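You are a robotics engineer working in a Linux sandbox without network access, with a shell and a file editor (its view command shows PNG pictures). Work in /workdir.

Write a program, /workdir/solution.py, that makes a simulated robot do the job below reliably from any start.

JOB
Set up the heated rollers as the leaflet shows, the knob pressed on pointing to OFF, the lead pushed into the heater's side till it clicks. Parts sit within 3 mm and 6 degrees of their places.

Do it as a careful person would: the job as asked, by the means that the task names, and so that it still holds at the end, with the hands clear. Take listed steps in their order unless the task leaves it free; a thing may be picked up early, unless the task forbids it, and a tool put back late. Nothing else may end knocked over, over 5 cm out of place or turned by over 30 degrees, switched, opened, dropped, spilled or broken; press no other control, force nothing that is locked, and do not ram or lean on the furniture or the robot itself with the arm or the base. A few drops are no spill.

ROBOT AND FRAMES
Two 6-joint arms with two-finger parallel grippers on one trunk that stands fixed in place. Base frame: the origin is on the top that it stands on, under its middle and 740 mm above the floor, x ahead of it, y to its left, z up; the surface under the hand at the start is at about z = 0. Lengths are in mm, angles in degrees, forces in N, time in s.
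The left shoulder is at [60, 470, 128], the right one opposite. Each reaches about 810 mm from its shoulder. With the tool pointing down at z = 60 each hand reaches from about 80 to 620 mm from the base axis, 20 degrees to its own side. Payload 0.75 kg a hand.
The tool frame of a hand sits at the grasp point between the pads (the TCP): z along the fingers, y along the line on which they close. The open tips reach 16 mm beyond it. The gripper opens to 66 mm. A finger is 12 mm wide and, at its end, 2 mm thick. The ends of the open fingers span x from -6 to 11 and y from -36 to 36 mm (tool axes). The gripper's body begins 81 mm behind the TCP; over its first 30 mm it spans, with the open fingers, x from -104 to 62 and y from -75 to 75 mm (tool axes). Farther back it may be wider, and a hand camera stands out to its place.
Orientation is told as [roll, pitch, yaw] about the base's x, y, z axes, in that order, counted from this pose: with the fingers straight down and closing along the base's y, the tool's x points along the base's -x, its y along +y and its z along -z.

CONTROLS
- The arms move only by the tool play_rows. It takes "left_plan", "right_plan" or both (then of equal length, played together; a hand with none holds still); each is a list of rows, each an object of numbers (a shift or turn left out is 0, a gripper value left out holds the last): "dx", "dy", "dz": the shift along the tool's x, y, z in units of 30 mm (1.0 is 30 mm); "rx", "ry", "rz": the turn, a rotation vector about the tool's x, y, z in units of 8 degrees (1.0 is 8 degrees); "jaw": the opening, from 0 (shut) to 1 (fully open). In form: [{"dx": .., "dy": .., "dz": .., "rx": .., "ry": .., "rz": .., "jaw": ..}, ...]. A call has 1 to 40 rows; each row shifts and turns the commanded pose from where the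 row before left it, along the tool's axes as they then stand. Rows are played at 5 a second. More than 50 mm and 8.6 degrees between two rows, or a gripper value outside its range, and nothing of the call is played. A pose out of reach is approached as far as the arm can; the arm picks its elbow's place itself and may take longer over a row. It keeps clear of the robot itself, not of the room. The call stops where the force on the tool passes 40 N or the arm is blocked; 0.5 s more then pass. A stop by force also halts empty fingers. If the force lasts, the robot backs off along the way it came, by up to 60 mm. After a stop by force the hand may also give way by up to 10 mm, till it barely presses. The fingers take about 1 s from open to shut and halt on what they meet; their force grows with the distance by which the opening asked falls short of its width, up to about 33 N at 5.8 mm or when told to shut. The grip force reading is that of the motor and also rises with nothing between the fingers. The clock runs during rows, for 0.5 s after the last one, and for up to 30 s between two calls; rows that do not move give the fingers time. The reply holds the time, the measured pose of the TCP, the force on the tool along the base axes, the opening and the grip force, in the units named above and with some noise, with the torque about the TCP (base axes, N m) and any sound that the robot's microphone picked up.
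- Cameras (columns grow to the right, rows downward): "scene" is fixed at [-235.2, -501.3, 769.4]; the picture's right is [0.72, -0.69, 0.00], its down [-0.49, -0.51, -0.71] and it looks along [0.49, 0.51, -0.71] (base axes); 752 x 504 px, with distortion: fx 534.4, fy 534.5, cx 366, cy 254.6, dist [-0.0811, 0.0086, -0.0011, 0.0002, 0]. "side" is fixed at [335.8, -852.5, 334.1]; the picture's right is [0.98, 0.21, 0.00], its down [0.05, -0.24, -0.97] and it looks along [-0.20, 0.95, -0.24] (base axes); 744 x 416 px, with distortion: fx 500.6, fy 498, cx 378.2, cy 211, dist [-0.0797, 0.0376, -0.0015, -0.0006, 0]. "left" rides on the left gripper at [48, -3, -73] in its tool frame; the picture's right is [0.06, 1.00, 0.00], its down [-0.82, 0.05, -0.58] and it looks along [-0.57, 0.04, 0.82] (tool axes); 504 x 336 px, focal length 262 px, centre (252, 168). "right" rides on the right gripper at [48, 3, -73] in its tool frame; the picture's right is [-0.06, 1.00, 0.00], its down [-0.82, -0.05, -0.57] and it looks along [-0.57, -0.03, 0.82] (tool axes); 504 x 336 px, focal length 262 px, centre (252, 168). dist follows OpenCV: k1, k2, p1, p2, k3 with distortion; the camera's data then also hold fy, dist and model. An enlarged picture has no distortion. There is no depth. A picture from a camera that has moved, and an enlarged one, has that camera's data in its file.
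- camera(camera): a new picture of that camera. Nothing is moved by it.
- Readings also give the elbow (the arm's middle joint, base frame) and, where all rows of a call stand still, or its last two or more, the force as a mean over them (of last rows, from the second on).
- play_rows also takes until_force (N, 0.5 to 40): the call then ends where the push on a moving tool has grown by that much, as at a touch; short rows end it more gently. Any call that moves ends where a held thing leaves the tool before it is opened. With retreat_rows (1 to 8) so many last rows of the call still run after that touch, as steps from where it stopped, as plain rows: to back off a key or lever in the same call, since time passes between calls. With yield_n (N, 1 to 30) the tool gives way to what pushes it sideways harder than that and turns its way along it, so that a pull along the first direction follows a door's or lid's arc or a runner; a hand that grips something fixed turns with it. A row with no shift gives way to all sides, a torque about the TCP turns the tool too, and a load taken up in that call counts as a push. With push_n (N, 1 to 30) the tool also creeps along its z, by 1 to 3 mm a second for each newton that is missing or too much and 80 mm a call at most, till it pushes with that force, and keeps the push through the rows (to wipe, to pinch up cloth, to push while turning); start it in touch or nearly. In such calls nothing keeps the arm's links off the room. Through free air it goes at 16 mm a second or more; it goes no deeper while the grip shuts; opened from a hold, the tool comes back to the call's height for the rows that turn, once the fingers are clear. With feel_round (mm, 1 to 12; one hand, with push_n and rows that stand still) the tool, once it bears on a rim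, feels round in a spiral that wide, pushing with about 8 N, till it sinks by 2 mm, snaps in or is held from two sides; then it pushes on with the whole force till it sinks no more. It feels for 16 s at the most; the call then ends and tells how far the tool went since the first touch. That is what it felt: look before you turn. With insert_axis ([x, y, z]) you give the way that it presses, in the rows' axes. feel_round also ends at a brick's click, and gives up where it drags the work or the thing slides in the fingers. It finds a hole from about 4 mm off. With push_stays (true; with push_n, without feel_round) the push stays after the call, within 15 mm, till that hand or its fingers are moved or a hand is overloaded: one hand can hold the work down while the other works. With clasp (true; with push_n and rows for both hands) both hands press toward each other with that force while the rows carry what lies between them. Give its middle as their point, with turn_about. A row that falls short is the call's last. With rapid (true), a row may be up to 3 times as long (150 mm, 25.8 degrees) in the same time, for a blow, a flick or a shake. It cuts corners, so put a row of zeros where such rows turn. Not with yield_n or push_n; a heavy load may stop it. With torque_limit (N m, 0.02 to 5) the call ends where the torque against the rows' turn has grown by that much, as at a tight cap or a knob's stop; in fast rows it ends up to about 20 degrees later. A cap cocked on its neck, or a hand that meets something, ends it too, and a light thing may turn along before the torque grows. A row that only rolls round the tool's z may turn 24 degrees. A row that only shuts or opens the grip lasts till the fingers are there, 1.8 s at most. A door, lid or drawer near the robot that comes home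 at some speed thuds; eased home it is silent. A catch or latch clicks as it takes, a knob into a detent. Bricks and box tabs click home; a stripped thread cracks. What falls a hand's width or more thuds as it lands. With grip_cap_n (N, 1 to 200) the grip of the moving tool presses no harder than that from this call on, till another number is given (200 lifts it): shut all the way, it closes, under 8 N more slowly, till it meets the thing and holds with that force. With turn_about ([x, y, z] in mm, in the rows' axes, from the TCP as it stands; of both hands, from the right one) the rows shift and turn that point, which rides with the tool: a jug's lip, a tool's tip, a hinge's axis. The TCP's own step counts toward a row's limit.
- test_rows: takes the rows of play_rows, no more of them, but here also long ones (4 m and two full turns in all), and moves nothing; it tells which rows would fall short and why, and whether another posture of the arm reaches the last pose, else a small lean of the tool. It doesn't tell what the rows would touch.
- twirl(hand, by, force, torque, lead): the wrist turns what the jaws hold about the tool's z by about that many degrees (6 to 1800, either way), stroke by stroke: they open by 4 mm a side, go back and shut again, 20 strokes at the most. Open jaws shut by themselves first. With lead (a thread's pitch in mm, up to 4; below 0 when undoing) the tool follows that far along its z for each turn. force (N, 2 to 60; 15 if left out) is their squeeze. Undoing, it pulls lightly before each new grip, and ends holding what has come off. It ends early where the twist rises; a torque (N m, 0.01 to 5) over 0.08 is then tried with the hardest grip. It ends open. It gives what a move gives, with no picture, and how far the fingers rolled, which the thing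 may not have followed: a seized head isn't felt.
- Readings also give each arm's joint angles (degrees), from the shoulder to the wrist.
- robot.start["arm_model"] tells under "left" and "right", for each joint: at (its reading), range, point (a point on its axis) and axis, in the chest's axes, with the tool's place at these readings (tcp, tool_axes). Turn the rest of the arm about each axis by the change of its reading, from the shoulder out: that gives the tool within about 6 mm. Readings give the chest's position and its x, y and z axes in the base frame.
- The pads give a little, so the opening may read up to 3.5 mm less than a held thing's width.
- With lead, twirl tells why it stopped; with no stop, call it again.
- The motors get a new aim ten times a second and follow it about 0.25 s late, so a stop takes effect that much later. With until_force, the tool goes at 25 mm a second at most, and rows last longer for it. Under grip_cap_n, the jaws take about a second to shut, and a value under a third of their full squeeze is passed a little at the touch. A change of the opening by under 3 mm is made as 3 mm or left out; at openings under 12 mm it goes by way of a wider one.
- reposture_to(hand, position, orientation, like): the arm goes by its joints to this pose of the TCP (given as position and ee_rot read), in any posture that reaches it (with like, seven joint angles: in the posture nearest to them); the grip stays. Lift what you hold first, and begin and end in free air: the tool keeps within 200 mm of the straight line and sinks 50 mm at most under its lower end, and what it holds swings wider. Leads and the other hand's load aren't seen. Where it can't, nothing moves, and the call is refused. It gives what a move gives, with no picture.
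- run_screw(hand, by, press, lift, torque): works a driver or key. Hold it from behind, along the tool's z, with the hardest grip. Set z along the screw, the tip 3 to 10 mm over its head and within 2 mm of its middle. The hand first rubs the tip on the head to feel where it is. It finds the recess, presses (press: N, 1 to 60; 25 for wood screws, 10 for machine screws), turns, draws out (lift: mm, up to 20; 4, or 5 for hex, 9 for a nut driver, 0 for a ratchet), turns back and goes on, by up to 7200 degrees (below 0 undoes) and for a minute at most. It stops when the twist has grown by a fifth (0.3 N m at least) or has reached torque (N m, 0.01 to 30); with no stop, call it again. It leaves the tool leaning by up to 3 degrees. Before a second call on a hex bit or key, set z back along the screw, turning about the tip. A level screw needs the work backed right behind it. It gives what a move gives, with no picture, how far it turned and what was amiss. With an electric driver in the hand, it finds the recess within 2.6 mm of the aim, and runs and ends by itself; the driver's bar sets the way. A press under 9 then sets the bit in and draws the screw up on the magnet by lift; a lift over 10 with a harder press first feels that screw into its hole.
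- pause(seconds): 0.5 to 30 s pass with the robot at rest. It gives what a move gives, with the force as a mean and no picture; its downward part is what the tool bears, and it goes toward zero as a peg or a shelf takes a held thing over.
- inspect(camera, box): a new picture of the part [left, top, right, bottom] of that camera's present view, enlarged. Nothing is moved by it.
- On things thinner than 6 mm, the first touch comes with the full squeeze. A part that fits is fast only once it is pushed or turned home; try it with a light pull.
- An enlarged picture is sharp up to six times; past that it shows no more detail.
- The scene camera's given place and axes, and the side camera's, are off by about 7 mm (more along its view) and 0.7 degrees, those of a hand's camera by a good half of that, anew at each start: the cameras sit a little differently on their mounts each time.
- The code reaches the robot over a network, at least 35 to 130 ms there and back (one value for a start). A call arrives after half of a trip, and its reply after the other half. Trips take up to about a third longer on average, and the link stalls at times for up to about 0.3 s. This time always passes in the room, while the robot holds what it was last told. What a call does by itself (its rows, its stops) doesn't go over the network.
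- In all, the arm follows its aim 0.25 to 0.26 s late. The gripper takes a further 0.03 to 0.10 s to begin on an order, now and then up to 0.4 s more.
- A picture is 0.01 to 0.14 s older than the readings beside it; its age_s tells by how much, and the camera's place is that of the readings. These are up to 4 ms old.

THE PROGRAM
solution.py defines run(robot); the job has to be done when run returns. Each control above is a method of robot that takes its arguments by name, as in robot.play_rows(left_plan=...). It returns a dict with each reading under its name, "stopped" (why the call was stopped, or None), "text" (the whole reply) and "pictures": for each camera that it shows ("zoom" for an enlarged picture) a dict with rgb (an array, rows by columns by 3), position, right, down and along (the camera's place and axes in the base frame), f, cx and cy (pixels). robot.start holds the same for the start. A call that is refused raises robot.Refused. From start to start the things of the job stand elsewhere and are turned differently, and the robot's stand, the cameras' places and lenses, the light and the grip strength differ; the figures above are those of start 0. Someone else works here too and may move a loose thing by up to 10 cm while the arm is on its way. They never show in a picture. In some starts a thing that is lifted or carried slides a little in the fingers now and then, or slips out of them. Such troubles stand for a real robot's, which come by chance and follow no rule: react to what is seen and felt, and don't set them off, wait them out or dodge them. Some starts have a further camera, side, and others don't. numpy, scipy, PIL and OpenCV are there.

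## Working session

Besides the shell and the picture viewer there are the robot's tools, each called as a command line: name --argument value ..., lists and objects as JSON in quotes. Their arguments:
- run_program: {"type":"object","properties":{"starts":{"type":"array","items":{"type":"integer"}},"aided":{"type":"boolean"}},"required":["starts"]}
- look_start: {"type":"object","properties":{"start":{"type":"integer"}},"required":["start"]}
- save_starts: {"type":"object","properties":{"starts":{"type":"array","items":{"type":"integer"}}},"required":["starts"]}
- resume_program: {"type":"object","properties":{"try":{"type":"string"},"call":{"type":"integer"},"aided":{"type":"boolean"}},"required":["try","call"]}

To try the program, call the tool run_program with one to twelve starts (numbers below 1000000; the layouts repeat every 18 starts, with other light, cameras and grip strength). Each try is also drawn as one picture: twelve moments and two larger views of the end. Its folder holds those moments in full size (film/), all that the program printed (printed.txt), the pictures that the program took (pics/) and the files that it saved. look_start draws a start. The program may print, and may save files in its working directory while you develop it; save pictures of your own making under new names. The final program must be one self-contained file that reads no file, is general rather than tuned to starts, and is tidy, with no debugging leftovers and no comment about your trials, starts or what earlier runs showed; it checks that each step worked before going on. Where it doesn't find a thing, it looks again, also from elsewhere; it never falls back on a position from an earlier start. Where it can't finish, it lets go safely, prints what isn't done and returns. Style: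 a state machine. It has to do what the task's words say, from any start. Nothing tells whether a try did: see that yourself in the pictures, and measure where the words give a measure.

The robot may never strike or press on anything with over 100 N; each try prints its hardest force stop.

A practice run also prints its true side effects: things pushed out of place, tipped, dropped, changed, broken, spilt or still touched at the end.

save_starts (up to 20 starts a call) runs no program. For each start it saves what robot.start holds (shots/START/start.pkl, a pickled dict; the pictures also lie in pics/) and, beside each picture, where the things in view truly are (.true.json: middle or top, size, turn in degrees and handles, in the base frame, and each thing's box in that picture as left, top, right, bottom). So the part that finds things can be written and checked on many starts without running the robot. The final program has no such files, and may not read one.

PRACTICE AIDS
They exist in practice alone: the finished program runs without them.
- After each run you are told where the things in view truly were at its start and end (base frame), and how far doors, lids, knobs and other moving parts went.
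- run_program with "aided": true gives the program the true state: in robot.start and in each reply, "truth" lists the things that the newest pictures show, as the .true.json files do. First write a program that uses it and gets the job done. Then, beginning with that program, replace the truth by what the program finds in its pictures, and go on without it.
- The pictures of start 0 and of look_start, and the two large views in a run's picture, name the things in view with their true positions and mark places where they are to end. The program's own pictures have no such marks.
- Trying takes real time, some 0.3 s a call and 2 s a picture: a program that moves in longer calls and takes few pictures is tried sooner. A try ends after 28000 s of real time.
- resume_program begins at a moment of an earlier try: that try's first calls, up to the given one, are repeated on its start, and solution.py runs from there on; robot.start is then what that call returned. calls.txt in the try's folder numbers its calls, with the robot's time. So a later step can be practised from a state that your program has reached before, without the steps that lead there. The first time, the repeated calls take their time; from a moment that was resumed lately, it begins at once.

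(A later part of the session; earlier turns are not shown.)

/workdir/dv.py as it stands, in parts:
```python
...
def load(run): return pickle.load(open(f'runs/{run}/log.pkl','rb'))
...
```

run_program --starts '[0,1,2,3,6,7,9,12,13]' --aided true

```text
start 0: the program ran to its end; ended at 888 s after 560 calls; force stops 2, the hardest at 40 N; side effects: none; picture: runs/014_start0/film.png
truly, at the start (base frame, mm): large heated roller middle [442.0, -233.0, 31.0], turned -61.0 degrees; large heated roller middle [315.0, -348.0, 31.0], turned 55.0 degrees; large heated roller middle [297.0, -241.0, 31.0], turned 76.0 degrees; medium heated roller middle [83.0, -237.0, 31.0], turned 108.0 degrees; medium heated roller middle [273.0, -180.0, 31.0], turned -72.0 degrees; small heated roller middle [177.0, -142.0, 31.0], turned -103.0 degrees; small heated roller middle [467.0, -165.0, 31.0], turned -106.0 degrees; small heated roller middle [352.0, -272.0, 31.0], turned 88.0 degrees; pin cup middle [365.0, -208.0, 25.0], turned -98.0 degrees; clear cover middle [314.0, 233.0, 53.0], turned -98.0 degrees; heat knob middle [134.0, 179.0, 9.0], turned 162.0 degrees; lead connector middle [232.0, -252.0, 8.0], turned 9.0 degrees; roller heater middle [353.0, -30.0, 46.0], turned -90.0 degrees; heater lead middle [411.0, -396.0, 3.0]; roller leaflet middle [632.0, -10.0, 133.0], turned -90.0 degrees; wide-tooth comb middle [334.0, -492.0, 19.0], turned -90.0 degrees
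truly, at the end (base frame, mm): large heated roller middle [420.0, 14.0, 83.0], turned -38.0 degrees; large heated roller middle [425.0, -43.0, 83.0], turned 75.0 degrees; large heated roller middle [431.0, -101.0, 83.0], turned 170.0 degrees; medium heated roller middle [373.0, -106.0, 83.0], turned 29.0 degrees; medium heated roller middle [362.0, 9.0, 83.0], turned -63.0 degrees; small heated roller middle [315.0, -112.0, 83.0], turned -116.0 degrees; small heated roller middle [310.0, -54.0, 83.0], turned -121.0 degrees; small heated roller middle [304.0, 4.0, 83.0], turned 109.0 degrees; pin cup middle [367.0, -49.0, 77.0], turned -100.0 degrees; clear cover middle [314.0, 233.0, 53.0], turned -98.0 degrees; heat knob middle [237.0, -111.0, 53.0], turned -84.0 degrees; lead connector middle [232.0, -252.0, 8.0], turned 9.0 degrees; wide-tooth comb middle [334.0, -492.0, 19.0], turned -90.0 degrees; dripper nozzle middle [278.0, -552.0, 22.0], turned 90.0 degrees; wooden rest middle [333.0, -515.0, 8.0], turned -90.0 degrees; heater lead middle [411.0, -396.0, 3.0]
Setback: the large roller does not go down into its place
Setback: the large roller does not go down into its place
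Setback: the small roller does not go down into its place
Setback: the knob does not click home
Setback: the knob is not seen in its place
Setback: the knob does not click home
Setback: the right arm was stopped: stopped in row 7 (right hand): the force on the tool passed its limit at 40 N (the readings are from after the stop); the commanded pose is now the measured one
Setback: the right arm was stopped: stopped in row 7 (right hand): the force on the tool passed its limit at 40 N (the readings are from after the stop); the commanded pose is now the measured one
Setback: the right arm was stopped: stopped in row 5 (right hand): the held thing left the tool; the commanded pose is now the measured one
Setback: no knob was found
Setback: no knob was found
Setback: no knob was found
Setback: no grip reaches the knob
Setback: no grip reaches the knob
Setback: no grip reaches the knob
Setback: no grip reaches the knob
Setback: no grip reaches the knob
Not done: knob, cover, lead

start 1: the program ran to its end; ended at 582 s after 375 calls; force stops 0; side effects: none; picture: runs/014_start1/film.png
truly, at the start (base frame, mm): large heated roller middle [131.0, -71.0, 31.0], turned -153.0 degrees; large heated roller middle [261.0, -243.0, 31.0], turned 100.0 degrees; large heated roller middle [142.0, -181.0, 31.0], turned 0.0 degrees; medium heated roller middle [389.0, -230.0, 31.0], turned 91.0 degrees; medium heated roller middle [80.0, -246.0, 31.0], turned 74.0 degrees; small heated roller middle [334.0, -170.0, 31.0], turned -86.0 degrees; small heated roller middle [343.0, -329.0, 31.0], turned 71.0 degrees; small heated roller middle [353.0, -128.0, 31.0], turned 90.0 degrees; pin cup middle [435.0, -132.0, 25.0], turned -63.0 degrees; clear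 cover middle [284.0, 333.0, 53.0], turned 168.0 degrees; heat knob middle [91.0, -6.0, 9.0], turned -14.0 degrees; lead connector middle [51.0, -146.0, 8.0], turned 1.0 degrees; roller heater middle [303.0, 20.0, 46.0], turned -90.0 degrees; mains plug middle [475.0, -294.0, 21.0], turned -89.0 degrees; roller leaflet middle [582.0, 40.0, 133.0], turned -90.0 degrees; heater lead middle [210.0, -314.0, 3.0]
truly, at the end (base frame, mm): large heated roller middle [389.0, 78.0, 83.0], turned -136.0 degrees; large heated roller middle [389.0, -38.0, 83.0], turned 104.0 degrees; large heated roller middle [390.0, 20.0, 83.0], turned -29.0 degrees; medium heated roller middle [331.0, 78.0, 83.0], turned 120.0 degrees; medium heated roller middle [332.0, -38.0, 83.0], turned -18.0 degrees; small heated roller middle [273.0, 78.0, 83.0], turned -70.0 degrees; small heated roller middle [273.0, -38.0, 83.0], turned 124.0 degrees; small heated roller middle [273.0, 20.0, 83.0], turned 118.0 degrees; pin cup middle [331.0, 19.0, 77.0], turned -31.0 degrees; clear cover middle [330.0, 21.0, 97.0], turned -180.0 degrees; heat knob middle [196.0, -30.0, 53.0], turned -91.0 degrees; lead connector middle [208.0, -94.0, 24.0], turned 0.0 degrees; wide-tooth comb middle [284.0, -442.0, 19.0], turned -90.0 degrees; coconut oil bottle middle [328.0, -580.0, 54.0], turned -90.0 degrees; dripper nozzle middle [228.0, -502.0, 22.0], turned 90.0 degrees; wooden rest middle [283.0, -465.0, 8.0], turned -90.0 degrees
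All parts are in their places.

start 2: the program ran to its end; ended at 669 s after 431 calls; force stops 0; side effects: none; picture: runs/014_start2/film.png
truly, at the start (base frame, mm): large heated roller middle [423.0, -114.0, 31.0], turned 96.0 degrees; large heated roller middle [435.0, -260.0, 31.0], turned 98.0 degrees; large heated roller middle [254.0, -192.0, 31.0], turned 97.0 degrees; medium heated roller middle [313.0, -128.0, 31.0], turned -105.0 degrees; medium heated roller middle [156.0, -249.0, 31.0], turned 104.0 degrees; small heated roller middle [420.0, -181.0, 31.0], turned -97.0 degrees; small heated roller middle [479.0, -81.0, 31.0], turned 163.0 degrees; small heated roller middle [75.0, -129.0, 31.0], turned 123.0 degrees; pin cup middle [124.0, 76.0, 25.0], turned -22.0 degrees; clear cover middle [303.0, 383.0, 53.0], turned -10.0 degrees; heat knob middle [170.0, 188.0, 9.0], turned -132.0 degrees; lead connector middle [253.0, -99.0, 8.0], turned 0.0 degrees; roller heater middle [353.0, 70.0, 46.0], turned -90.0 degrees; heater lead middle [400.0, -257.0, 4.0]; wide-tooth comb middle [334.0, -392.0, 19.0], turned -90.0 degrees; roller leaflet middle [623.0, 109.0, 133.0], turned -86.0 degrees
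truly, at the end (base frame, mm): large heated roller middle [439.0, 127.0, 83.0], turned 152.0 degrees; large heated roller middle [439.0, 12.0, 83.0], turned 132.0 degrees; large heated roller middle [439.0, 70.0, 83.0], turned -177.0 degrees; medium heated roller middle [381.0, 128.0, 83.0], turned -81.0 degrees; medium heated roller middle [381.0, 12.0, 83.0], turned 80.0 degrees; small heated roller middle [323.0, 13.0, 83.0], turned -98.0 degrees; small heated roller middle [323.0, 71.0, 83.0], turned -178.0 degrees; small heated roller middle [323.0, 128.0, 83.0], turned 162.0 degrees; pin cup middle [381.0, 69.0, 77.0], turned 17.0 degrees; clear cover middle [381.0, 69.0, 97.0], turned 0.0 degrees; heat knob middle [246.0, 20.0, 53.0], turned -89.0 degrees; lead connector middle [258.0, -44.0, 24.0], turned 0.0 degrees; dripper nozzle middle [278.0, -452.0, 22.0], turned 90.0 degrees; coconut oil bottle middle [378.0, -530.0, 54.0], turned -90.0 degrees; wide-tooth comb middle [334.0, -392.0, 19.0], turned -90.0 degrees; oil cap middle [278.0, -535.0, 22.0], turned 90.0 degrees
Setback: the large roller does not go down into its place
Setback: the large roller does not go down into its place
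All parts are in their places.

start 3: the program ran to its end; ended at 622 s after 407 calls; force stops 0; side effects: none; picture: runs/014_start3/film.png
truly, at the start (base frame, mm): large heated roller middle [380.0, -112.0, 31.0], turned -115.0 degrees; large heated roller middle [315.0, -179.0, 31.0], turned 93.0 degrees; large heated roller middle [131.0, 62.0, 31.0], turned -30.0 degrees; medium heated roller middle [391.0, -185.0, 31.0], turned 110.0 degrees; medium heated roller middle [80.0, -145.0, 31.0], turned 99.0 degrees; small heated roller middle [107.0, -43.0, 31.0], turned 179.0 degrees; small heated roller middle [459.0, -198.0, 31.0], turned 87.0 degrees; small heated roller middle [511.0, -156.0, 31.0], turned 149.0 degrees; pin cup middle [112.0, 231.0, 25.0], turned 119.0 degrees; clear cover middle [382.0, 294.0, 53.0], turned 89.0 degrees; heat knob middle [188.0, 262.0, 9.0], turned -160.0 degrees; lead connector middle [298.0, -93.0, 8.0], turned -5.0 degrees; roller heater middle [353.0, 70.0, 46.0], turned -90.0 degrees; heater lead middle [436.0, -276.0, 3.0]; roller leaflet middle [618.0, 161.0, 133.0], turned -93.0 degrees; wide-tooth comb middle [334.0, -392.0, 19.0], turned -90.0 degrees
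truly, at the end (base frame, mm): large heated roller middle [439.0, 128.0, 83.0], turned -109.0 degrees; large heated roller middle [439.0, 13.0, 83.0], turned 98.0 degrees; large heated roller middle [439.0, 70.0, 83.0], turned 13.0 degrees; medium heated roller middle [381.0, 12.0, 83.0], turned 105.0 degrees; medium heated roller middle [381.0, 128.0, 83.0], turned 141.0 degrees; small heated roller middle [323.0, 128.0, 83.0], turned -147.0 degrees; small heated roller middle [323.0, 12.0, 83.0], turned 89.0 degrees; small heated roller middle [323.0, 70.0, 83.0], turned -161.0 degrees; pin cup middle [382.0, 69.0, 77.0], turned 153.0 degrees; clear cover middle [382.0, 69.0, 97.0], turned 90.0 degrees; heat knob middle [246.0, 20.0, 53.0], turned -89.0 degrees; lead connector middle [258.0, -43.0, 24.0], turned 0.0 degrees; dripper nozzle middle [278.0, -452.0, 22.0], turned 90.0 degrees; coconut oil bottle middle [378.0, -530.0, 54.0], turned -90.0 degrees; wide-tooth comb middle [334.0, -392.0, 19.0], turned -90.0 degrees; oil cap middle [278.0, -535.0, 22.0], turned 90.0 degrees
Setback: the large roller does not go down into its place
All parts are in their places.

start 6: the program ran to its end; ended at 617 s after 409 calls; force stops 0; side effects: none; picture: runs/014_start6/film.png
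truly, at the start (base frame, mm): large heated roller middle [322.0, -145.0, 31.0], turned 89.0 degrees; large heated roller middle [406.0, -81.0, 31.0], turned 6.0 degrees; large heated roller middle [94.0, 175.0, 31.0], turned -80.0 degrees; medium heated roller middle [308.0, -226.0, 31.0], turned 70.0 degrees; medium heated roller middle [85.0, 94.0, 31.0], turned 82.0 degrees; small heated roller middle [242.0, -77.0, 31.0], turned 94.0 degrees; small heated roller middle [392.0, -238.0, 31.0], turned 67.0 degrees; small heated roller middle [125.0, 27.0, 31.0], turned 41.0 degrees; pin cup middle [91.0, -185.0, 25.0], turned 17.0 degrees; clear cover middle [280.0, 319.0, 53.0], turned -83.0 degrees; heat knob middle [83.0, 262.0, 9.0], turned 20.0 degrees; lead connector middle [189.0, -120.0, 8.0], turned -1.0 degrees; roller heater middle [303.0, 70.0, 46.0], turned -90.0 degrees; roller leaflet middle [571.0, 46.0, 133.0], turned -89.0 degrees; heater lead middle [341.0, -292.0, 3.0]; wide-tooth comb middle [284.0, -392.0, 19.0], turned -90.0 degrees
truly, at the end (base frame, mm): large heated roller middle [389.0, 13.0, 83.0], turned 107.0 degrees; large heated roller middle [389.0, 71.0, 83.0], turned -4.0 degrees; large heated roller middle [389.0, 129.0, 83.0], turned -46.0 degrees; medium heated roller middle [331.0, 12.0, 83.0], turned 75.0 degrees; medium heated roller middle [331.0, 128.0, 83.0], turned 124.0 degrees; small heated roller middle [273.0, 70.0, 83.0], turned 108.0 degrees; small heated roller middle [273.0, 12.0, 83.0], turned 80.0 degrees; small heated roller middle [273.0, 128.0, 83.0], turned 80.0 degrees; pin cup middle [331.0, 69.0, 77.0], turned 34.0 degrees; clear cover middle [331.0, 70.0, 97.0], turned -90.0 degrees; heat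 knob middle [196.0, 20.0, 53.0], turned -89.0 degrees; lead connector middle [208.0, -44.0, 24.0], turned 0.0 degrees; coconut oil bottle middle [328.0, -530.0, 54.0], turned -90.0 degrees; wide-tooth comb middle [284.0, -392.0, 19.0], turned -90.0 degrees; dripper nozzle middle [228.0, -452.0, 22.0], turned 90.0 degrees; oil cap middle [228.0, -535.0, 22.0], turned 90.0 degrees
Setback: the large roller does not go down into its place
Setback: the large roller does not go down into its place
All parts are in their places.

start 7: the program ran to its end; ended at 1017 s after 808 calls; force stops 0; side effects: none; picture: runs/014_start7/film.png
truly, at the start (base frame, mm): large heated roller middle [394.0, -189.0, 31.0], turned 87.0 degrees; large heated roller middle [323.0, -140.0, 31.0], turned -139.0 degrees; large heated roller middle [293.0, -265.0, 31.0], turned 91.0 degrees; medium heated roller middle [525.0, -118.0, 31.0], turned 33.0 degrees; medium heated roller middle [175.0, -316.0, 31.0], turned 24.0 degrees; small heated roller middle [128.0, -233.0, 31.0], turned 120.0 degrees; small heated roller middle [534.0, -185.0, 31.0], turned 66.0 degrees; small heated roller middle [116.0, -135.0, 31.0], turned 40.0 degrees; pin cup middle [187.0, -130.0, 25.0], turned 36.0 degrees; clear cover middle [340.0, 338.0, 53.0], turned -78.0 degrees; heat knob middle [176.0, 92.0, 9.0], turned 137.0 degrees; lead connector middle [247.0, -156.0, 8.0], turned -6.0 degrees; roller heater middle [353.0, 20.0, 46.0], turned -90.0 degrees; heater lead middle [383.0, -341.0, 3.0]; wide-tooth comb middle [334.0, -442.0, 19.0], turned -90.0 degrees; wooden rest middle [333.0, -465.0, 8.0], turned -90.0 degrees
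truly, at the end (base frame, mm): large heated roller middle [439.0, 20.0, 83.0], turned 97.0 degrees; large heated roller middle [440.0, 78.0, 83.0], turned -117.0 degrees; large heated roller middle [439.0, -38.0, 83.0], turned 112.0 degrees; medium heated roller middle [381.0, -38.0, 83.0], turned 81.0 degrees; medium heated roller middle [381.0, 78.0, 83.0], turned -83.0 degrees; small heated roller middle [323.0, -38.0, 83.0], turned 90.0 degrees; small heated roller middle [323.0, 78.0, 83.0], turned 96.0 degrees; small heated roller middle [323.0, 20.0, 83.0], turned 14.0 degrees; pin cup middle [381.0, 19.0, 77.0], turned 26.0 degrees; clear cover middle [382.0, 19.0, 97.0], turned -90.0 degrees; heat knob middle [246.0, -30.0, 53.0], turned -89.0 degrees; lead connector middle [258.0, -93.0, 24.0], turned 0.0 degrees; wide-tooth comb middle [334.0, -442.0, 19.0], turned -90.0 degrees; dripper nozzle middle [278.0, -502.0, 22.0], turned 90.0 degrees; wooden rest middle [333.0, -465.0, 8.0], turned -90.0 degrees; coconut oil bottle middle [378.0, -580.0, 54.0], turned -90.0 degrees
Setback: the cover is not seen in its place
Setback: the cover is not seen in its place
Setback: the cover is not seen in its place
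Setback: the cover is not seen in its place
Setback: the cover is not seen in its place
Setback: the cover is not seen in its place
Setback: the cover is not seen in its place
Setback: the cover is not seen in its place
Setback: the cover is not seen in its place
Setback: the cover is not seen in its place
Setback: the cover is not seen in its place
Setback: the cover is not seen in its place
Setback: the cover is not seen in its place
Setback: the cover is not seen in its place
Setback: the cover is not seen in its place
All parts are in their places.

start 9: the program ran to its end; ended at 635 s after 412 calls; force stops 0; side effects: none; picture: runs/014_start9/film.png
truly, at the start (base frame, mm): large heated roller middle [373.0, -160.0, 31.0], turned 73.0 degrees; large heated roller middle [285.0, -244.0, 31.0], turned 91.0 degrees; large heated roller middle [312.0, -96.0, 31.0], turned 67.0 degrees; medium heated roller middle [511.0, -158.0, 31.0], turned 97.0 degrees; medium heated roller middle [189.0, -192.0, 31.0], turned 32.0 degrees; small heated roller middle [458.0, -167.0, 31.0], turned -17.0 degrees; small heated roller middle [103.0, -105.0, 31.0], turned -50.0 degrees; small heated roller middle [292.0, -155.0, 31.0], turned -13.0 degrees; pin cup middle [144.0, 96.0, 25.0], turned 79.0 degrees; clear cover middle [283.0, 354.0, 53.0], turned 27.0 degrees; heat knob middle [90.0, 177.0, 9.0], turned 120.0 degrees; lead connector middle [244.0, -146.0, 8.0], turned 14.0 degrees; roller heater middle [353.0, 70.0, 46.0], turned -90.0 degrees; heater lead middle [432.0, -268.0, 3.0]; roller leaflet middle [618.0, 133.0, 133.0], turned -92.0 degrees; wide-tooth comb middle [334.0, -392.0, 19.0], turned -90.0 degrees
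truly, at the end (base frame, mm): large heated roller middle [439.0, 13.0, 83.0], turned 71.0 degrees; large heated roller middle [439.0, 70.0, 83.0], turned -162.0 degrees; large heated roller middle [439.0, 129.0, 83.0], turned 83.0 degrees; medium heated roller middle [381.0, 12.0, 83.0], turned 127.0 degrees; medium heated roller middle [381.0, 128.0, 83.0], turned 74.0 degrees; small heated roller middle [323.0, 70.0, 83.0], turned 10.0 degrees; small heated roller middle [323.0, 128.0, 83.0], turned -12.0 degrees; small heated roller middle [323.0, 12.0, 83.0], turned -23.0 degrees; pin cup middle [381.0, 70.0, 77.0], turned 113.0 degrees; clear cover middle [381.0, 71.0, 97.0], turned 0.0 degrees; heat knob middle [246.0, 20.0, 53.0], turned -89.0 degrees; lead connector middle [258.0, -43.0, 24.0], turned 0.0 degrees; coconut oil bottle middle [378.0, -530.0, 54.0], turned -90.0 degrees; dripper nozzle middle [278.0, -452.0, 22.0], turned 90.0 degrees; oil cap middle [278.0, -535.0, 22.0], turned 90.0 degrees; wide-tooth comb middle [334.0, -392.0, 19.0], turned -90.0 degrees
Setback: the large roller does not go down into its place
Setback: the large roller does not go down into its place
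Setback: the small roller does not go down into its place
All parts are in their places.

start 12: the program ran to its end; ended at 662 s after 436 calls; force stops 0; side effects: none; picture: runs/014_start12/film.png
truly, at the start (base frame, mm): large heated roller middle [483.0, -107.0, 31.0], turned -100.0 degrees; large heated roller middle [82.0, 26.0, 31.0], turned 106.0 degrees; large heated roller middle [162.0, -165.0, 31.0], turned 26.0 degrees; medium heated roller middle [408.0, -139.0, 31.0], turned 122.0 degrees; medium heated roller middle [291.0, -185.0, 31.0], turned 90.0 degrees; small heated roller middle [326.0, -87.0, 31.0], turned 155.0 degrees; small heated roller middle [452.0, -267.0, 31.0], turned 68.0 degrees; small heated roller middle [331.0, -138.0, 31.0], turned 101.0 degrees; pin cup middle [154.0, 34.0, 25.0], turned -64.0 degrees; clear cover middle [366.0, 329.0, 53.0], turned -126.0 degrees; heat knob middle [197.0, 238.0, 9.0], turned 41.0 degrees; lead connector middle [278.0, -74.0, 8.0], turned -3.0 degrees; roller heater middle [353.0, 70.0, 46.0], turned -90.0 degrees; heater lead middle [426.0, -249.0, 3.0]; wide-tooth comb middle [334.0, -392.0, 19.0], turned -90.0 degrees; roller leaflet middle [630.0, 53.0, 133.0], turned -91.0 degrees
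truly, at the end (base frame, mm): large heated roller middle [439.0, 12.0, 83.0], turned -86.0 degrees; large heated roller middle [439.0, 70.0, 83.0], turned -162.0 degrees; large heated roller middle [439.0, 128.0, 83.0], turned 62.0 degrees; medium heated roller middle [382.0, 128.0, 83.0], turned -180.0 degrees; medium heated roller middle [381.0, 12.0, 83.0], turned 89.0 degrees; small heated roller middle [323.0, 128.0, 83.0], turned 155.0 degrees; small heated roller middle [323.0, 70.0, 83.0], turned 94.0 degrees; small heated roller middle [323.0, 12.0, 83.0], turned 89.0 degrees; pin cup middle [381.0, 71.0, 77.0], turned -72.0 degrees; clear cover middle [381.0, 71.0, 97.0], turned 180.0 degrees; heat knob middle [246.0, 20.0, 53.0], turned -89.0 degrees; lead connector middle [258.0, -43.0, 24.0], turned 0.0 degrees; dripper nozzle middle [278.0, -452.0, 22.0], turned 90.0 degrees; coconut oil bottle middle [378.0, -530.0, 54.0], turned -90.0 degrees; oil cap middle [278.0, -535.0, 22.0], turned 90.0 degrees; wide-tooth comb middle [334.0, -392.0, 19.0], turned -90.0 degrees
Setback: the knob does not click home
All parts are in their places.

start 13: the program ran to its end; ended at 691 s after 437 calls; force stops 0; side effects: none; picture: runs/014_start13/film.png
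truly, at the start (base frame, mm): large heated roller middle [472.0, -95.0, 31.0], turned 103.0 degrees; large heated roller middle [403.0, -108.0, 31.0], turned -101.0 degrees; large heated roller middle [335.0, -186.0, 31.0], turned 108.0 degrees; medium heated roller middle [262.0, -254.0, 31.0], turned 91.0 degrees; medium heated roller middle [343.0, -110.0, 31.0], turned 22.0 degrees; small heated roller middle [246.0, -123.0, 31.0], turned 164.0 degrees; small heated roller middle [199.0, -246.0, 31.0], turned -101.0 degrees; small heated roller middle [171.0, 55.0, 31.0], turned 56.0 degrees; pin cup middle [100.0, -131.0, 25.0], turned 73.0 degrees; clear cover middle [429.0, 387.0, 53.0], turned 36.0 degrees; heat knob middle [130.0, 202.0, 9.0], turned -71.0 degrees; lead connector middle [175.0, -114.0, 8.0], turned -11.0 degrees; roller heater middle [353.0, 70.0, 46.0], turned -90.0 degrees; heater lead middle [307.0, -309.0, 3.0]; roller leaflet middle [626.0, 72.0, 133.0], turned -92.0 degrees; wide-tooth comb middle [334.0, -392.0, 19.0], turned -90.0 degrees
truly, at the end (base frame, mm): large heated roller middle [439.0, 70.0, 83.0], turned 102.0 degrees; large heated roller middle [440.0, 128.0, 83.0], turned -28.0 degrees; large heated roller middle [439.0, 13.0, 83.0], turned 103.0 degrees; medium heated roller middle [381.0, 12.0, 83.0], turned 120.0 degrees; medium heated roller middle [381.0, 128.0, 83.0], turned 46.0 degrees; small heated roller middle [323.0, 71.0, 83.0], turned 168.0 degrees; small heated roller middle [323.0, 12.0, 83.0], turned -108.0 degrees; small heated roller middle [323.0, 128.0, 83.0], turned 102.0 degrees; pin cup middle [381.0, 71.0, 77.0], turned 113.0 degrees; clear cover middle [382.0, 71.0, 97.0], turned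 0.0 degrees; heat knob middle [246.0, 20.0, 53.0], turned -88.0 degrees; lead connector middle [258.0, -43.0, 24.0], turned 0.0 degrees; dripper nozzle middle [278.0, -452.0, 22.0], turned 90.0 degrees; coconut oil bottle middle [378.0, -530.0, 54.0], turned -90.0 degrees; oil cap middle [278.0, -535.0, 22.0], turned 90.0 degrees; wide-tooth comb middle [334.0, -392.0, 19.0], turned -90.0 degrees
Setback: the large roller does not go down into its place
Setback: the large roller does not go down into its place
Setback: the lead does not click home
All parts are in their places.
```

```bash
cd /workdir; awk '/knob \[/{f=1} f' runs/014_start0/log.txt | cut -c1-200 | head -130
```

```text
44 97     FOUND knob [-219.2 208.2 0.0]
44 97 found 12 missing []
44 97 SEARCH
44 97 CHOOSE
44 97    pin cup [11.9 -177.7 0.0] seat 0 right cost 0.5 tilt 8 q [52.7 34.0 64.8 4.2 71.8 10.7]
44 97 APPROACH
47 117     sight_heater sup 0.62 n 169 at tool [-1.7 -1.3 -2.3 0.1 0.2 -0.1]
47 117     sight_parts pin cup sup 0.99 seen 0.96 [-0.0 0.3 -0.2 0.1 -0.0 -2.5] T-me [0.1 -0.6 0.2] tilt 0 yaw -0
49 118     sight_heater sup 0.66 n 159 at tool [-0.5 1.0 -1.7 0.4 -0.2 -0.1]
49 118     sight_parts pin cup sup 1.00 seen 1.00 [-0.1 0.3 -0.4 0.1 0.0 -5.1] T-me [0.2 -0.9 0.4] tilt 0 yaw 0
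49 118 GRIP
54 125       gap 34.9 32.8
55 126       mv to goal [-15.0 -175.5 -40.1] lag [0.5 0.7 -0.7]
56 126     fit_held pin cup sup 1.00 seen 0.74 [-0.6 -0.7 -0.5 -0.0 0.2 -0.0] T-me [-0.3 -0.7 0.6] tilt 0 yaw 0
56 126     sight_heater sup 0.59 n 81 at tool [-0.1 0.1 -0.2 0.0 -0.1 -0.0]
56 126 CARRY
57 130       mv to goal [-13.8 -14.5 68.1] lag [0.3 -0.3 1.1]
58 130     fit_held pin cup sup 0.96 seen 0.74 [-0.1 -0.1 -0.0 -0.0 0.1 -0.0] T-me [-0.1 -0.4 -0.1] tilt 0 yaw 0
58 130     sight_heater sup 0.96 n 274 at tool [0.0 0.0 0.2 0.0 -0.0 0.0]
58 130     sight_heater sup 0.96 n 274 at tool [-0.0 -0.0 -0.0 0.0 -0.0 0.0]
59 132       mv to goal [-0.8 1.3 66.6] lag [-0.8 1.3 -0.4]
59 132 ALIGN
60 133       mv to goal [-1.2 -0.2 26.6] lag [-1.2 -0.2 -3.4]
61 133     fit_held pin cup sup 0.99 seen 0.74 [-0.1 -0.0 0.0 -0.0 0.1 -0.0] T-me [0.3 0.2 0.4] tilt 0 yaw 0
61 133     sight_heater sup 0.87 n 264 at tool [-0.1 0.1 0.1 0.2 -0.1 0.1]
61 133     sight_heater sup 0.87 n 259 at tool [-0.0 0.2 0.0 0.0 -0.0 0.0]
62 135       mv to goal [-1.1 -0.3 21.6] lag [-1.1 -0.3 0.6]
63 136       mv to goal [0.8 0.5 18.9] lag [0.8 0.5 1.4]
64 137       mv to goal [0.1 0.7 17.7] lag [0.1 0.7 0.2]
65 139       push to goal [-0.1 0.6 4.5] lag [-0.1 0.6 0.5] rot [0.1 0.2 -0.2] F [0.6 0.2 1.9] 
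65 139 SLIDE
66 140       push to goal [-0.0 0.8 -0.4] lag [-0.0 0.8 0.6] rot [0.0 0.2 -0.1] F [0.1 -0.1 4.6] 
66 140 RELEASE
67 141       push to goal [-0.0 0.8 -0.4] lag [0.0 0.0 0.0] rot [0.0 -0.0 0.0] F [0.0 1.1 4.6] 
70 146 CHECK
71 146     sight_heater sup 0.93 n 399 at tool [0.2 -0.0 0.2 0.0 -0.1 -0.0]
71 146     sight_heater sup 0.93 n 401 at tool [0.2 0.0 0.0 0.0 -0.0 0.0]
71 146     is_seated sup 1.00 n 60 at tool [0.3 0.6 -0.1 -0.0 0.0 0.5]
71 146    RESULT pin cup 0 T-me [0.0 1.0 0.0] tilt 0 yaw -0
71 146 CHOOSE
71 146    large roller [88.7 -202.3 0.0] seat 0 right cost 1.9 tilt 22 q [52.1 41.9 51.4 1.9 63.4 10.8]
71 146 APPROACH
74 150     sight_heater sup 0.60 n 60 at tool [0.9 -3.7 -2.1 -0.4 -0.1 -0.1]
74 150     sight_parts large roller sup 0.97 seen 0.96 [-1.5 -0.8 -0.1 0.0 -0.0 -5.5] T-me [1.8 0.2 0.1] tilt 0 yaw -0
76 152     sight_heater sup 0.00 n 0 at tool [0.0 0.0 0.0 0.0 0.0 0.0]
76 152     sight_parts large roller sup 0.98 seen 0.97 [0.3 0.5 -0.4 0.1 -0.1 -8.4] T-me [1.5 -0.3 0.4] tilt 0 yaw -0
76 152 GRIP
81 158       gap 34.9 33.1
82 160       mv to goal [0.6 -262.1 -42.6] lag [-0.6 -1.2 -2.0]
83 160     fit_held large roller sup 0.91 seen 0.71 [0.2 0.3 -0.1 0.1 0.1 0.0] T-me [1.2 -0.3 0.7] tilt 0 yaw -0
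83 160     sight_heater sup 0.00 n 0 at tool [0.0 0.0 0.0 0.0 0.0 0.0]
83 160 CARRY
84 164       mv to goal [-85.5 -83.8 65.4] lag [-0.4 0.7 -1.6]
85 164     fit_held large roller sup 0.88 seen 0.71 [-0.0 0.0 -0.1 0.0 0.1 -0.0] T-me [0.4 0.8 0.7] tilt 0 yaw -0
85 164     sight_heater sup 0.90 n 236 at tool [0.0 -0.1 -0.8 -0.0 0.2 0.0]
85 164     sight_heater sup 0.90 n 236 at tool [-0.0 0.0 -0.0 0.0 0.0 0.0]
86 167       mv to goal [-0.7 0.3 65.7] lag [-0.7 0.3 -1.3]
86 167 ALIGN
87 168       mv to goal [0.3 -0.2 55.9] lag [0.3 -0.2 -0.1]
88 168     fit_held large roller sup 0.92 seen 0.71 [0.0 0.1 -0.1 -0.1 0.1 0.0] T-me [0.6 -0.0 -0.8] tilt 0 yaw -0
88 168     sight_heater sup 0.00 n 0 at tool [0.0 0.0 0.0 0.0 0.0 0.0]
89 169       mv to goal [0.0 -1.1 47.0] lag [0.0 -1.1 -0.0]
90 171       mv to goal [-2.1 -1.0 39.7] lag [-2.1 -1.0 -3.8]
91 172       mv to goal [0.6 1.3 47.6] lag [0.6 1.3 4.1]
92 173       mv to goal [-0.1 -0.1 40.1] lag [-0.1 -0.1 -3.4]
93 174       mv to goal [1.2 1.2 43.7] lag [1.2 1.2 0.2]
94 175       mv to goal [0.6 0.1 44.7] lag [0.6 0.1 1.2]
95 177       push to goal [0.5 0.5 35.0] lag [0.5 0.5 5.0] rot [0.2 -0.2 -0.1] F [8.3 9.7 1.3] 
95 177 SLIDE
95 177    SETBACK Setback('the large roller does not go down into its place')
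95 177 RECOVER
96 178       push to goal [-0.2 -0.1 35.9] lag [-0.7 -0.6 0.9] rot [-0.1 0.1 -0.0] F [9.5 12.0 1.6] 
97 180       push to goal [-0.2 -0.1 51.5] lag [-0.0 0.0 -0.5] rot [0.0 -0.1 -0.1] F [-7.2 -10.7 -3.9] 
98 181 CARRY
99 184       mv to goal [-85.1 -83.6 66.4] lag [0.0 1.0 -0.6]
100 184     fit_held large roller sup 0.90 seen 0.72 [-0.0 -0.1 -0.0 -0.0 0.1 0.0] T-me [0.1 -0.3 -0.4] tilt 0 yaw 0
100 184     sight_heater sup 0.91 n 238 at tool [0.3 0.2 0.2 0.0 0.1 -0.0]
100 184     sight_heater sup 0.91 n 238 at tool [0.1 0.2 -0.0 0.0 0.0 -0.0]
101 186       mv to goal [-0.3 -0.7 65.5] lag [-0.3 -0.7 -1.5]
101 186 ALIGN
102 188       mv to goal [-0.5 -0.6 56.1] lag [-0.5 -0.6 0.1]
103 188     fit_held large roller sup 0.90 seen 0.72 [0.1 0.0 -0.1 -0.1 0.0 0.0] T-me [0.3 0.4 -1.0] tilt 0 yaw -0
103 188     sight_heater sup 0.00 n 0 at tool [0.0 0.0 0.0 0.0 0.0 0.0]
104 189       mv to goal [-0.1 0.3 46.5] lag [-0.1 0.3 -0.5]
105 190       mv to goal [-0.4 -0.1 43.7] lag [-0.4 -0.1 0.2]
106 193       push to goal [0.9 0.3 35.6] lag [0.9 0.3 5.6] rot [0.3 -0.4 -0.1] F [7.4 9.9 3.4] 
106 193 SLIDE
106 193    SETBACK Setback('the large roller does not go down into its place')
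106 193 RECOVER
107 194       push to goal [1.7 0.1 36.9] lag [0.8 -0.2 1.3] rot [0.1 -0.2 -0.3] F [9.7 11.9 0.9] 
108 195       push to goal [1.6 0.3 51.5] lag [-0.1 0.2 -0.5] rot [0.1 -0.1 -0.2] F [-4.8 -6.4 -1.9] 
109 196 CARRY
110 199       mv to goal [-85.3 -84.9 66.8] lag [-0.1 -0.4 -0.2]
111 199     fit_held large roller sup 0.88 seen 0.71 [-0.0 -0.0 0.0 -0.0 0.1 -0.0] T-me [0.3 -0.0 0.2] tilt 0 yaw -0
111 199     sight_heater sup 0.92 n 237 at tool [0.4 -0.2 -0.0 -0.0 0.1 0.0]
111 199     sight_heater sup 0.92 n 238 at tool [0.1 -0.1 -0.0 0.0 0.0 -0.0]
112 201       mv to goal [-0.6 1.2 65.5] lag [-0.6 1.2 -1.5]
112 201 ALIGN
113 202       mv to goal [-0.1 0.4 54.6] lag [-0.1 0.4 -1.4]
114 202     fit_held large roller sup 0.90 seen 0.72 [0.0 0.0 -0.1 -0.1 0.0 0.0] T-me [-0.1 0.5 -0.5] tilt 0 yaw 0
114 202     sight_heater sup 0.00 n 0 at tool [0.0 0.0 0.0 0.0 0.0 0.0]
115 204       mv to goal [0.8 -1.5 47.3] lag [0.7 0.0 0.3]
116 205       mv to goal [0.1 -2.1 44.7] lag [-0.1 -0.6 1.2]
117 207       push to goal [-0.1 -0.9 33.3] lag [-0.2 0.6 3.3] rot [0.1 -0.1 0.1] F [8.5 11.1 1.2] 
117 207 SLIDE
118 209       push to goal [0.4 0.6 0.5] lag [0.4 0.6 1.5] rot [-0.1 -0.1 0.1] F [0.4 0.1 8.0] 
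118 209 RELEASE
119 210       push to goal [0.4 0.5 0.5] lag [-0.0 -0.1 -0.0] rot [-0.0 0.0 0.0] F [-2.0 -2.4 5.6] 
122 215 CHECK
123 215     sight_heater sup 1.00 n 17 at tool [0.4 0.1 -0.3 0.0 -0.0 -0.0]
123 215     is_seated sup 1.00 n 20 at tool [0.6 0.6 0.0 -0.0 -0.0 -0.1]
123 215    RESULT large roller 0 T-me [0.0 1.0 0.0] tilt 0 yaw 0
123 215 CHOOSE
123 215    large roller [-38.0 -316.8 0.0] seat 1 right cost 1.6 tilt 15 q [47.9 36.1 60.2 4.4 67.2 6.0]
123 215 APPROACH
126 220     sight_heater sup 0.57 n 23 at tool [-0.3 -0.8 -1.0 -0.1 0.2 -0.1]
126 220     sight_parts large roller sup 1.00 seen 0.97 [-1.2 -2.1 -0.1 -0.0 0.0 -10.9] T-me [1.2 0.8 0.1] tilt 0 yaw 0
128 222     sight_heater sup 0.56 n 19 at tool [-0.6 -0.9 -0.9 -0.1 0.1 -0.0]
128 222     sight_parts large roller sup 0.99 seen 0.97 [0.0 0.5 -0.4 0.1 0.0 -12.8] T-me [1.2 0.4 0.4] tilt 0 yaw -0
128 222 GRIP
133 229       gap 34.9 33.0
134 230       mv to goal [-125.2 -317.7 -40.3] lag [-0.3 0.4 -0.6]
135 230     fit_held large roller sup 0.90 seen 0.75 [-0.1 0.0 -0.4 0.1 0.1 -0.0] T-me [1.2 -0.3 0.7] tilt 0 yaw 0
135 230     sight_heater sup 0.00 n 0 at tool [0.0 0.0 0.0 0.0 0.0 0.0]
135 230 CARRY
136 235       mv to goal [-57.8 -56.4 74.5] lag [-1.0 -0.1 -0.5]
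137 235     fit_held large roller sup 0.79 seen 0.75 [-0.0 0.1 -0.1 0.1 0.1 0.0] T-me [0.8 0.4 -0.4] tilt 0 yaw -0
137 235     sight_heater sup 0.94 n 205 at tool [-0.2 0.0 -0.4 -0.0 -0.1 0.0]
137 235     sight_heater sup 0.95 n 207 at tool [-0.0 -0.2 0.0 -0.0 -0.0 0.0]
138 237       mv to goal [1.2 -0.2 74.0] lag [1.2 -0.2 -0.9]
```

```bash
cd /workdir && cat > fl.py <<'E'
import sys,pickle,numpy as np
np.set_printoptions(precision=2,suppress=True,linewidth=200)
st,L=pickle.load(open(f'runs/{sys.argv[1]}/log.pkl','rb')); a,b=int(sys.argv[2]),int(sys.argv[3]); D=np.pi/180
for e in L:
    if e['k']=='follow' and a<=e['n']<=b:
        print(e['n'],'want-q0',(e['path'][-1]-e['q0'])/D,'q-want',(e['q']-e['path'][-1])/D,'way',e['way'].astype(int),'\n    aim-q',(e['aim']-e['q'])/D,'bias',e['bias']/D, 'rows',len(e['path']))
E
python fl.py 014_start0 87 117
```

```text
87 want-q0 [-0.05 -0.75  3.27 -0.1  -2.6   0.26] q-want [ 0.    0.18 -0.33 -0.08  0.24 -0.06] way [-1 -1  1 -1 -1  1] 
    aim-q [-0.13 -2.46 -0.02 -0.   -0.33  0.12] bias [ 0.01  0.01 -0.17  0.01  0.2  -0.06] rows 1
89 want-q0 [ 0.01 -0.78  3.16  0.02 -2.55  0.23] q-want [-0.09 -0.41  0.76  0.09 -0.42 -0.17] way [-1 -1  1 -1 -1  1] 
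    aim-q [-0.04 -1.96 -0.96 -0.13  0.22  0.26] bias [ 0.01 -0.07 -0.02  0.05  0.1  -0.03] rows 3
90 want-q0 [ 0.09  0.28  0.14 -0.1  -0.35  0.23] q-want [0.09 0.11 0.37 0.03 0.15 0.11] way [ 1  1  1 -1 -1  1] 
    aim-q [ 0.1  -0.36 -0.92 -0.11 -0.16  0.06] bias [ 0.05  0.11 -0.36  0.01  0.28  0.05] rows 2
91 want-q0 [-0.09 -0.11 -0.37 -0.03 -0.15 -0.11] q-want [ 0.01 -0.1  -0.48  0.04  0.09 -0.06] way [-1 -1 -1 -1 -1 -1] 
    aim-q [-0.13 -2.13 -0.94 -0.14 -0.17 -0.06] bias [ 0.01  0.06 -0.53 -0.    0.22  0.  ] rows 2
92 want-q0 [-0.01  0.1   0.48 -0.04 -0.09  0.06] q-want [-0.   -0.    0.63 -0.01 -0.51  0.16] way [-1  1  1 -1 -1  1] 
    aim-q [-0.13 -0.25 -1.13 -0.11  0.39 -0.01] bias [ 0.01  0.11 -0.31 -0.02  0.18  0.03] rows 2
93 want-q0 [ 0.    0.   -0.63  0.01  0.51 -0.16] q-want [-0.02  0.64 -1.2   0.01  0.59  0.07] way [-1  1 -1 -1  1 -1] 
    aim-q [-0.11 -0.89 -0.28 -0.12 -0.22 -0.23] bias [ 0.01  0.11 -0.59 -0.02  0.41 -0.04] rows 2
94 want-q0 [ 0.02 -0.64  1.2  -0.01 -0.59 -0.07] q-want [-0.04 -0.06 -0.07  0.02 -0.04 -0.08] way [-1 -1  1 -1 -1 -1] 
    aim-q [-0.08 -2.4  -0.17 -0.14 -0.12 -0.11] bias [ 0.02 -0.18 -0.05 -0.02  0.14 -0.07] rows 1
95 want-q0 [ 0.04 -0.24  3.2  -0.09 -2.79  0.29] q-want [ 0.03 -0.11 -0.69 -0.11  0.51  0.13] way [ 1 -1  1 -1 -1  1] 
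    aim-q [ 0.15 -2.33  0.48 -0.02 -0.64 -0.05] bias [ 0.04 -0.15 -0.02 -0.03  0.16 -0.04] rows 6
96 want-q0 [0. 0. 0. 0. 0. 0.] q-want [ 0.02 -0.15  0.08  0.01  0.17  0.03] way [ 1 -1  1 -1 -1  1] 
    aim-q [ 0.16 -2.28 -0.29 -0.14 -0.31  0.06] bias [ 0.04 -0.15 -0.02 -0.03  0.16 -0.04] rows 1
97 want-q0 [ 0.    0.49 -3.96  0.08  3.47 -0.26] q-want [ 0.05 -0.13  0.37 -0.12 -0.3   0.11] way [ 1  1 -1  1  1 -1] 
    aim-q [ 0.13 -0.37 -1.28  0.2   0.42 -0.27] bias [ 0.04 -0.15 -0.02 -0.03  0.16 -0.04] rows 5
99 want-q0 [  2.5  -28.23  43.2   -1.31 -14.38   3.8 ] q-want [ 0.04  0.05  0.09  0.04 -0.31 -0.11] way [ 1 -1  1 -1 -1  1] 
    aim-q [ 0.1  -1.76 -0.27 -0.15  0.01  0.23] bias [0. 0. 0. 0. 0. 0.] rows 8
101 want-q0 [ -2.59  29.48 -48.64   1.54  19.01  -4.25] q-want [-0.   -0.44  1.1  -0.02 -0.67 -0.17] way [-1  1 -1  1  1 -1] 
    aim-q [-0.16  0.06 -2.02  0.1   0.77  0.1 ] bias [-0.02 -0.02 -0.04 -0.02  0.14  0.05] rows 8
102 want-q0 [ 0.   -0.3   2.39 -0.03 -2.07  0.36] q-want [-0.02 -0.06  0.05  0.04  0.13  0.13] way [-1 -1  1  1 -1  1] 
    aim-q [-0.14 -2.05 -0.77  0.05  0.01  0.11] bias [-0.02  0.18 -0.53 -0.01  0.44  0.13] rows 1
104 want-q0 [ 0.   -0.5   2.7  -0.04 -2.4   0.02] q-want [ 0.02  0.35 -0.6   0.01  0.45  0.04] way [-1 -1  1 -1 -1  1] 
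    aim-q [-0.17 -2.44 -0.14 -0.13 -0.36  0.14] bias [-0.01  0.2  -0.56 -0.03  0.38  0.07] rows 4
105 want-q0 [-0.02 -0.47  1.48 -0.02 -1.21  0.01] q-want [ 0.03  0.21 -0.47 -0.01  0.45  0.07] way [-1 -1  1 -1 -1  1] 
    aim-q [-0.19 -2.45 -0.01 -0.12 -0.57  0.1 ] bias [-0.02  0.04 -0.29 -0.03  0.18  0.05] rows 2
106 want-q0 [-0.03 -0.49  3.57 -0.05 -3.26  0.13] q-want [ 0.02 -0.36 -0.29 -0.18  0.15  0.07] way [-1 -1  1 -1 -1  1] 
    aim-q [-0.19 -1.98  0.03  0.06 -0.47  0.07] bias [-0.03 -0.05 -0.08 -0.03 -0.03  0.02] rows 6
107 want-q0 [0. 0. 0. 0. 0. 0.] q-want [ 0.03 -0.15  0.09 -0.29 -0.12  0.39] way [-1 -1  1 -1 -1  1] 
    aim-q [-0.21 -2.18 -0.36  0.17 -0.2  -0.26] bias [-0.03 -0.05 -0.08 -0.03 -0.03  0.02] rows 1
108 want-q0 [ 0.    0.4  -3.62  0.08  3.21 -0.26] q-want [ 0.05 -0.13  0.35 -0.1  -0.31  0.27] way [-1  1 -1  1  1 -1] 
    aim-q [-0.22 -0.28 -1.31  0.18  0.24 -0.37] bias [-0.03 -0.05 -0.08 -0.03 -0.03  0.02] rows 4
110 want-q0 [  2.48 -27.67  42.03  -0.94 -13.17   3.35] q-want [ 0.01 -0.14  0.26 -0.06 -0.22  0.05] way [ 1 -1  1 -1 -1  1] 
    aim-q [ 0.13 -1.58 -0.45 -0.05 -0.08  0.07] bias [0. 0. 0. 0. 0. 0.] rows 8
112 want-q0 [ -2.57  29.51 -48.49   1.66  18.78  -4.43] q-want [ 0.15 -0.05  0.42 -0.1  -0.46  0.12] way [-1  1 -1  1  1 -1] 
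    aim-q [-0.29 -0.24 -1.42  0.23  0.53 -0.27] bias [-0.    0.06 -0.12  0.03  0.1  -0.02] rows 8
113 want-q0 [-0.15 -0.66  3.02  0.06 -2.25  0.07] q-want [ 0.    0.32 -0.35  0.06  0.2   0.01] way [-1 -1  1  1 -1  1] 
    aim-q [-0.21 -2.52 -0.14  0.12 -0.19  0.03] bias [-0.07  0.09 -0.31  0.07  0.31 -0.08] rows 1
115 want-q0 [-0.12 -1.25  3.78 -0.02 -2.79  0.06] q-want [-0.07  0.22 -0.46  0.07  0.28 -0.08] way [-1 -1  1  1 -1  1] 
    aim-q [-0.14 -2.55  0.12  0.08 -0.36  0.11] bias [-0.07 -0.05 -0.15  0.05  0.21 -0.08] rows 3
116 want-q0 [ 0.07 -0.32  1.31 -0.09 -1.03  0.13] q-want [-0.07 -0.27  0.26  0.09 -0.08  0.01] way [ 1 -1  1 -1 -1  1] 
    aim-q [ 0.17 -2.17 -0.39 -0.18 -0.13  0.06] bias [-0.04 -0.15  0.06  0.01  0.09 -0.05] rows 2
117 want-q0 [ 0.07  0.03  2.75 -0.16 -2.69  0.19] q-want [ 0.05 -0.1  -0.4   0.01  0.33 -0.11] way [ 1 -1  1 -1 -1  1] 
    aim-q [ 0.08 -2.21  0.16 -0.14 -0.5   0.18] bias [-0.01 -0.03 -0.06 -0.03  0.12 -0.05] rows 6
```

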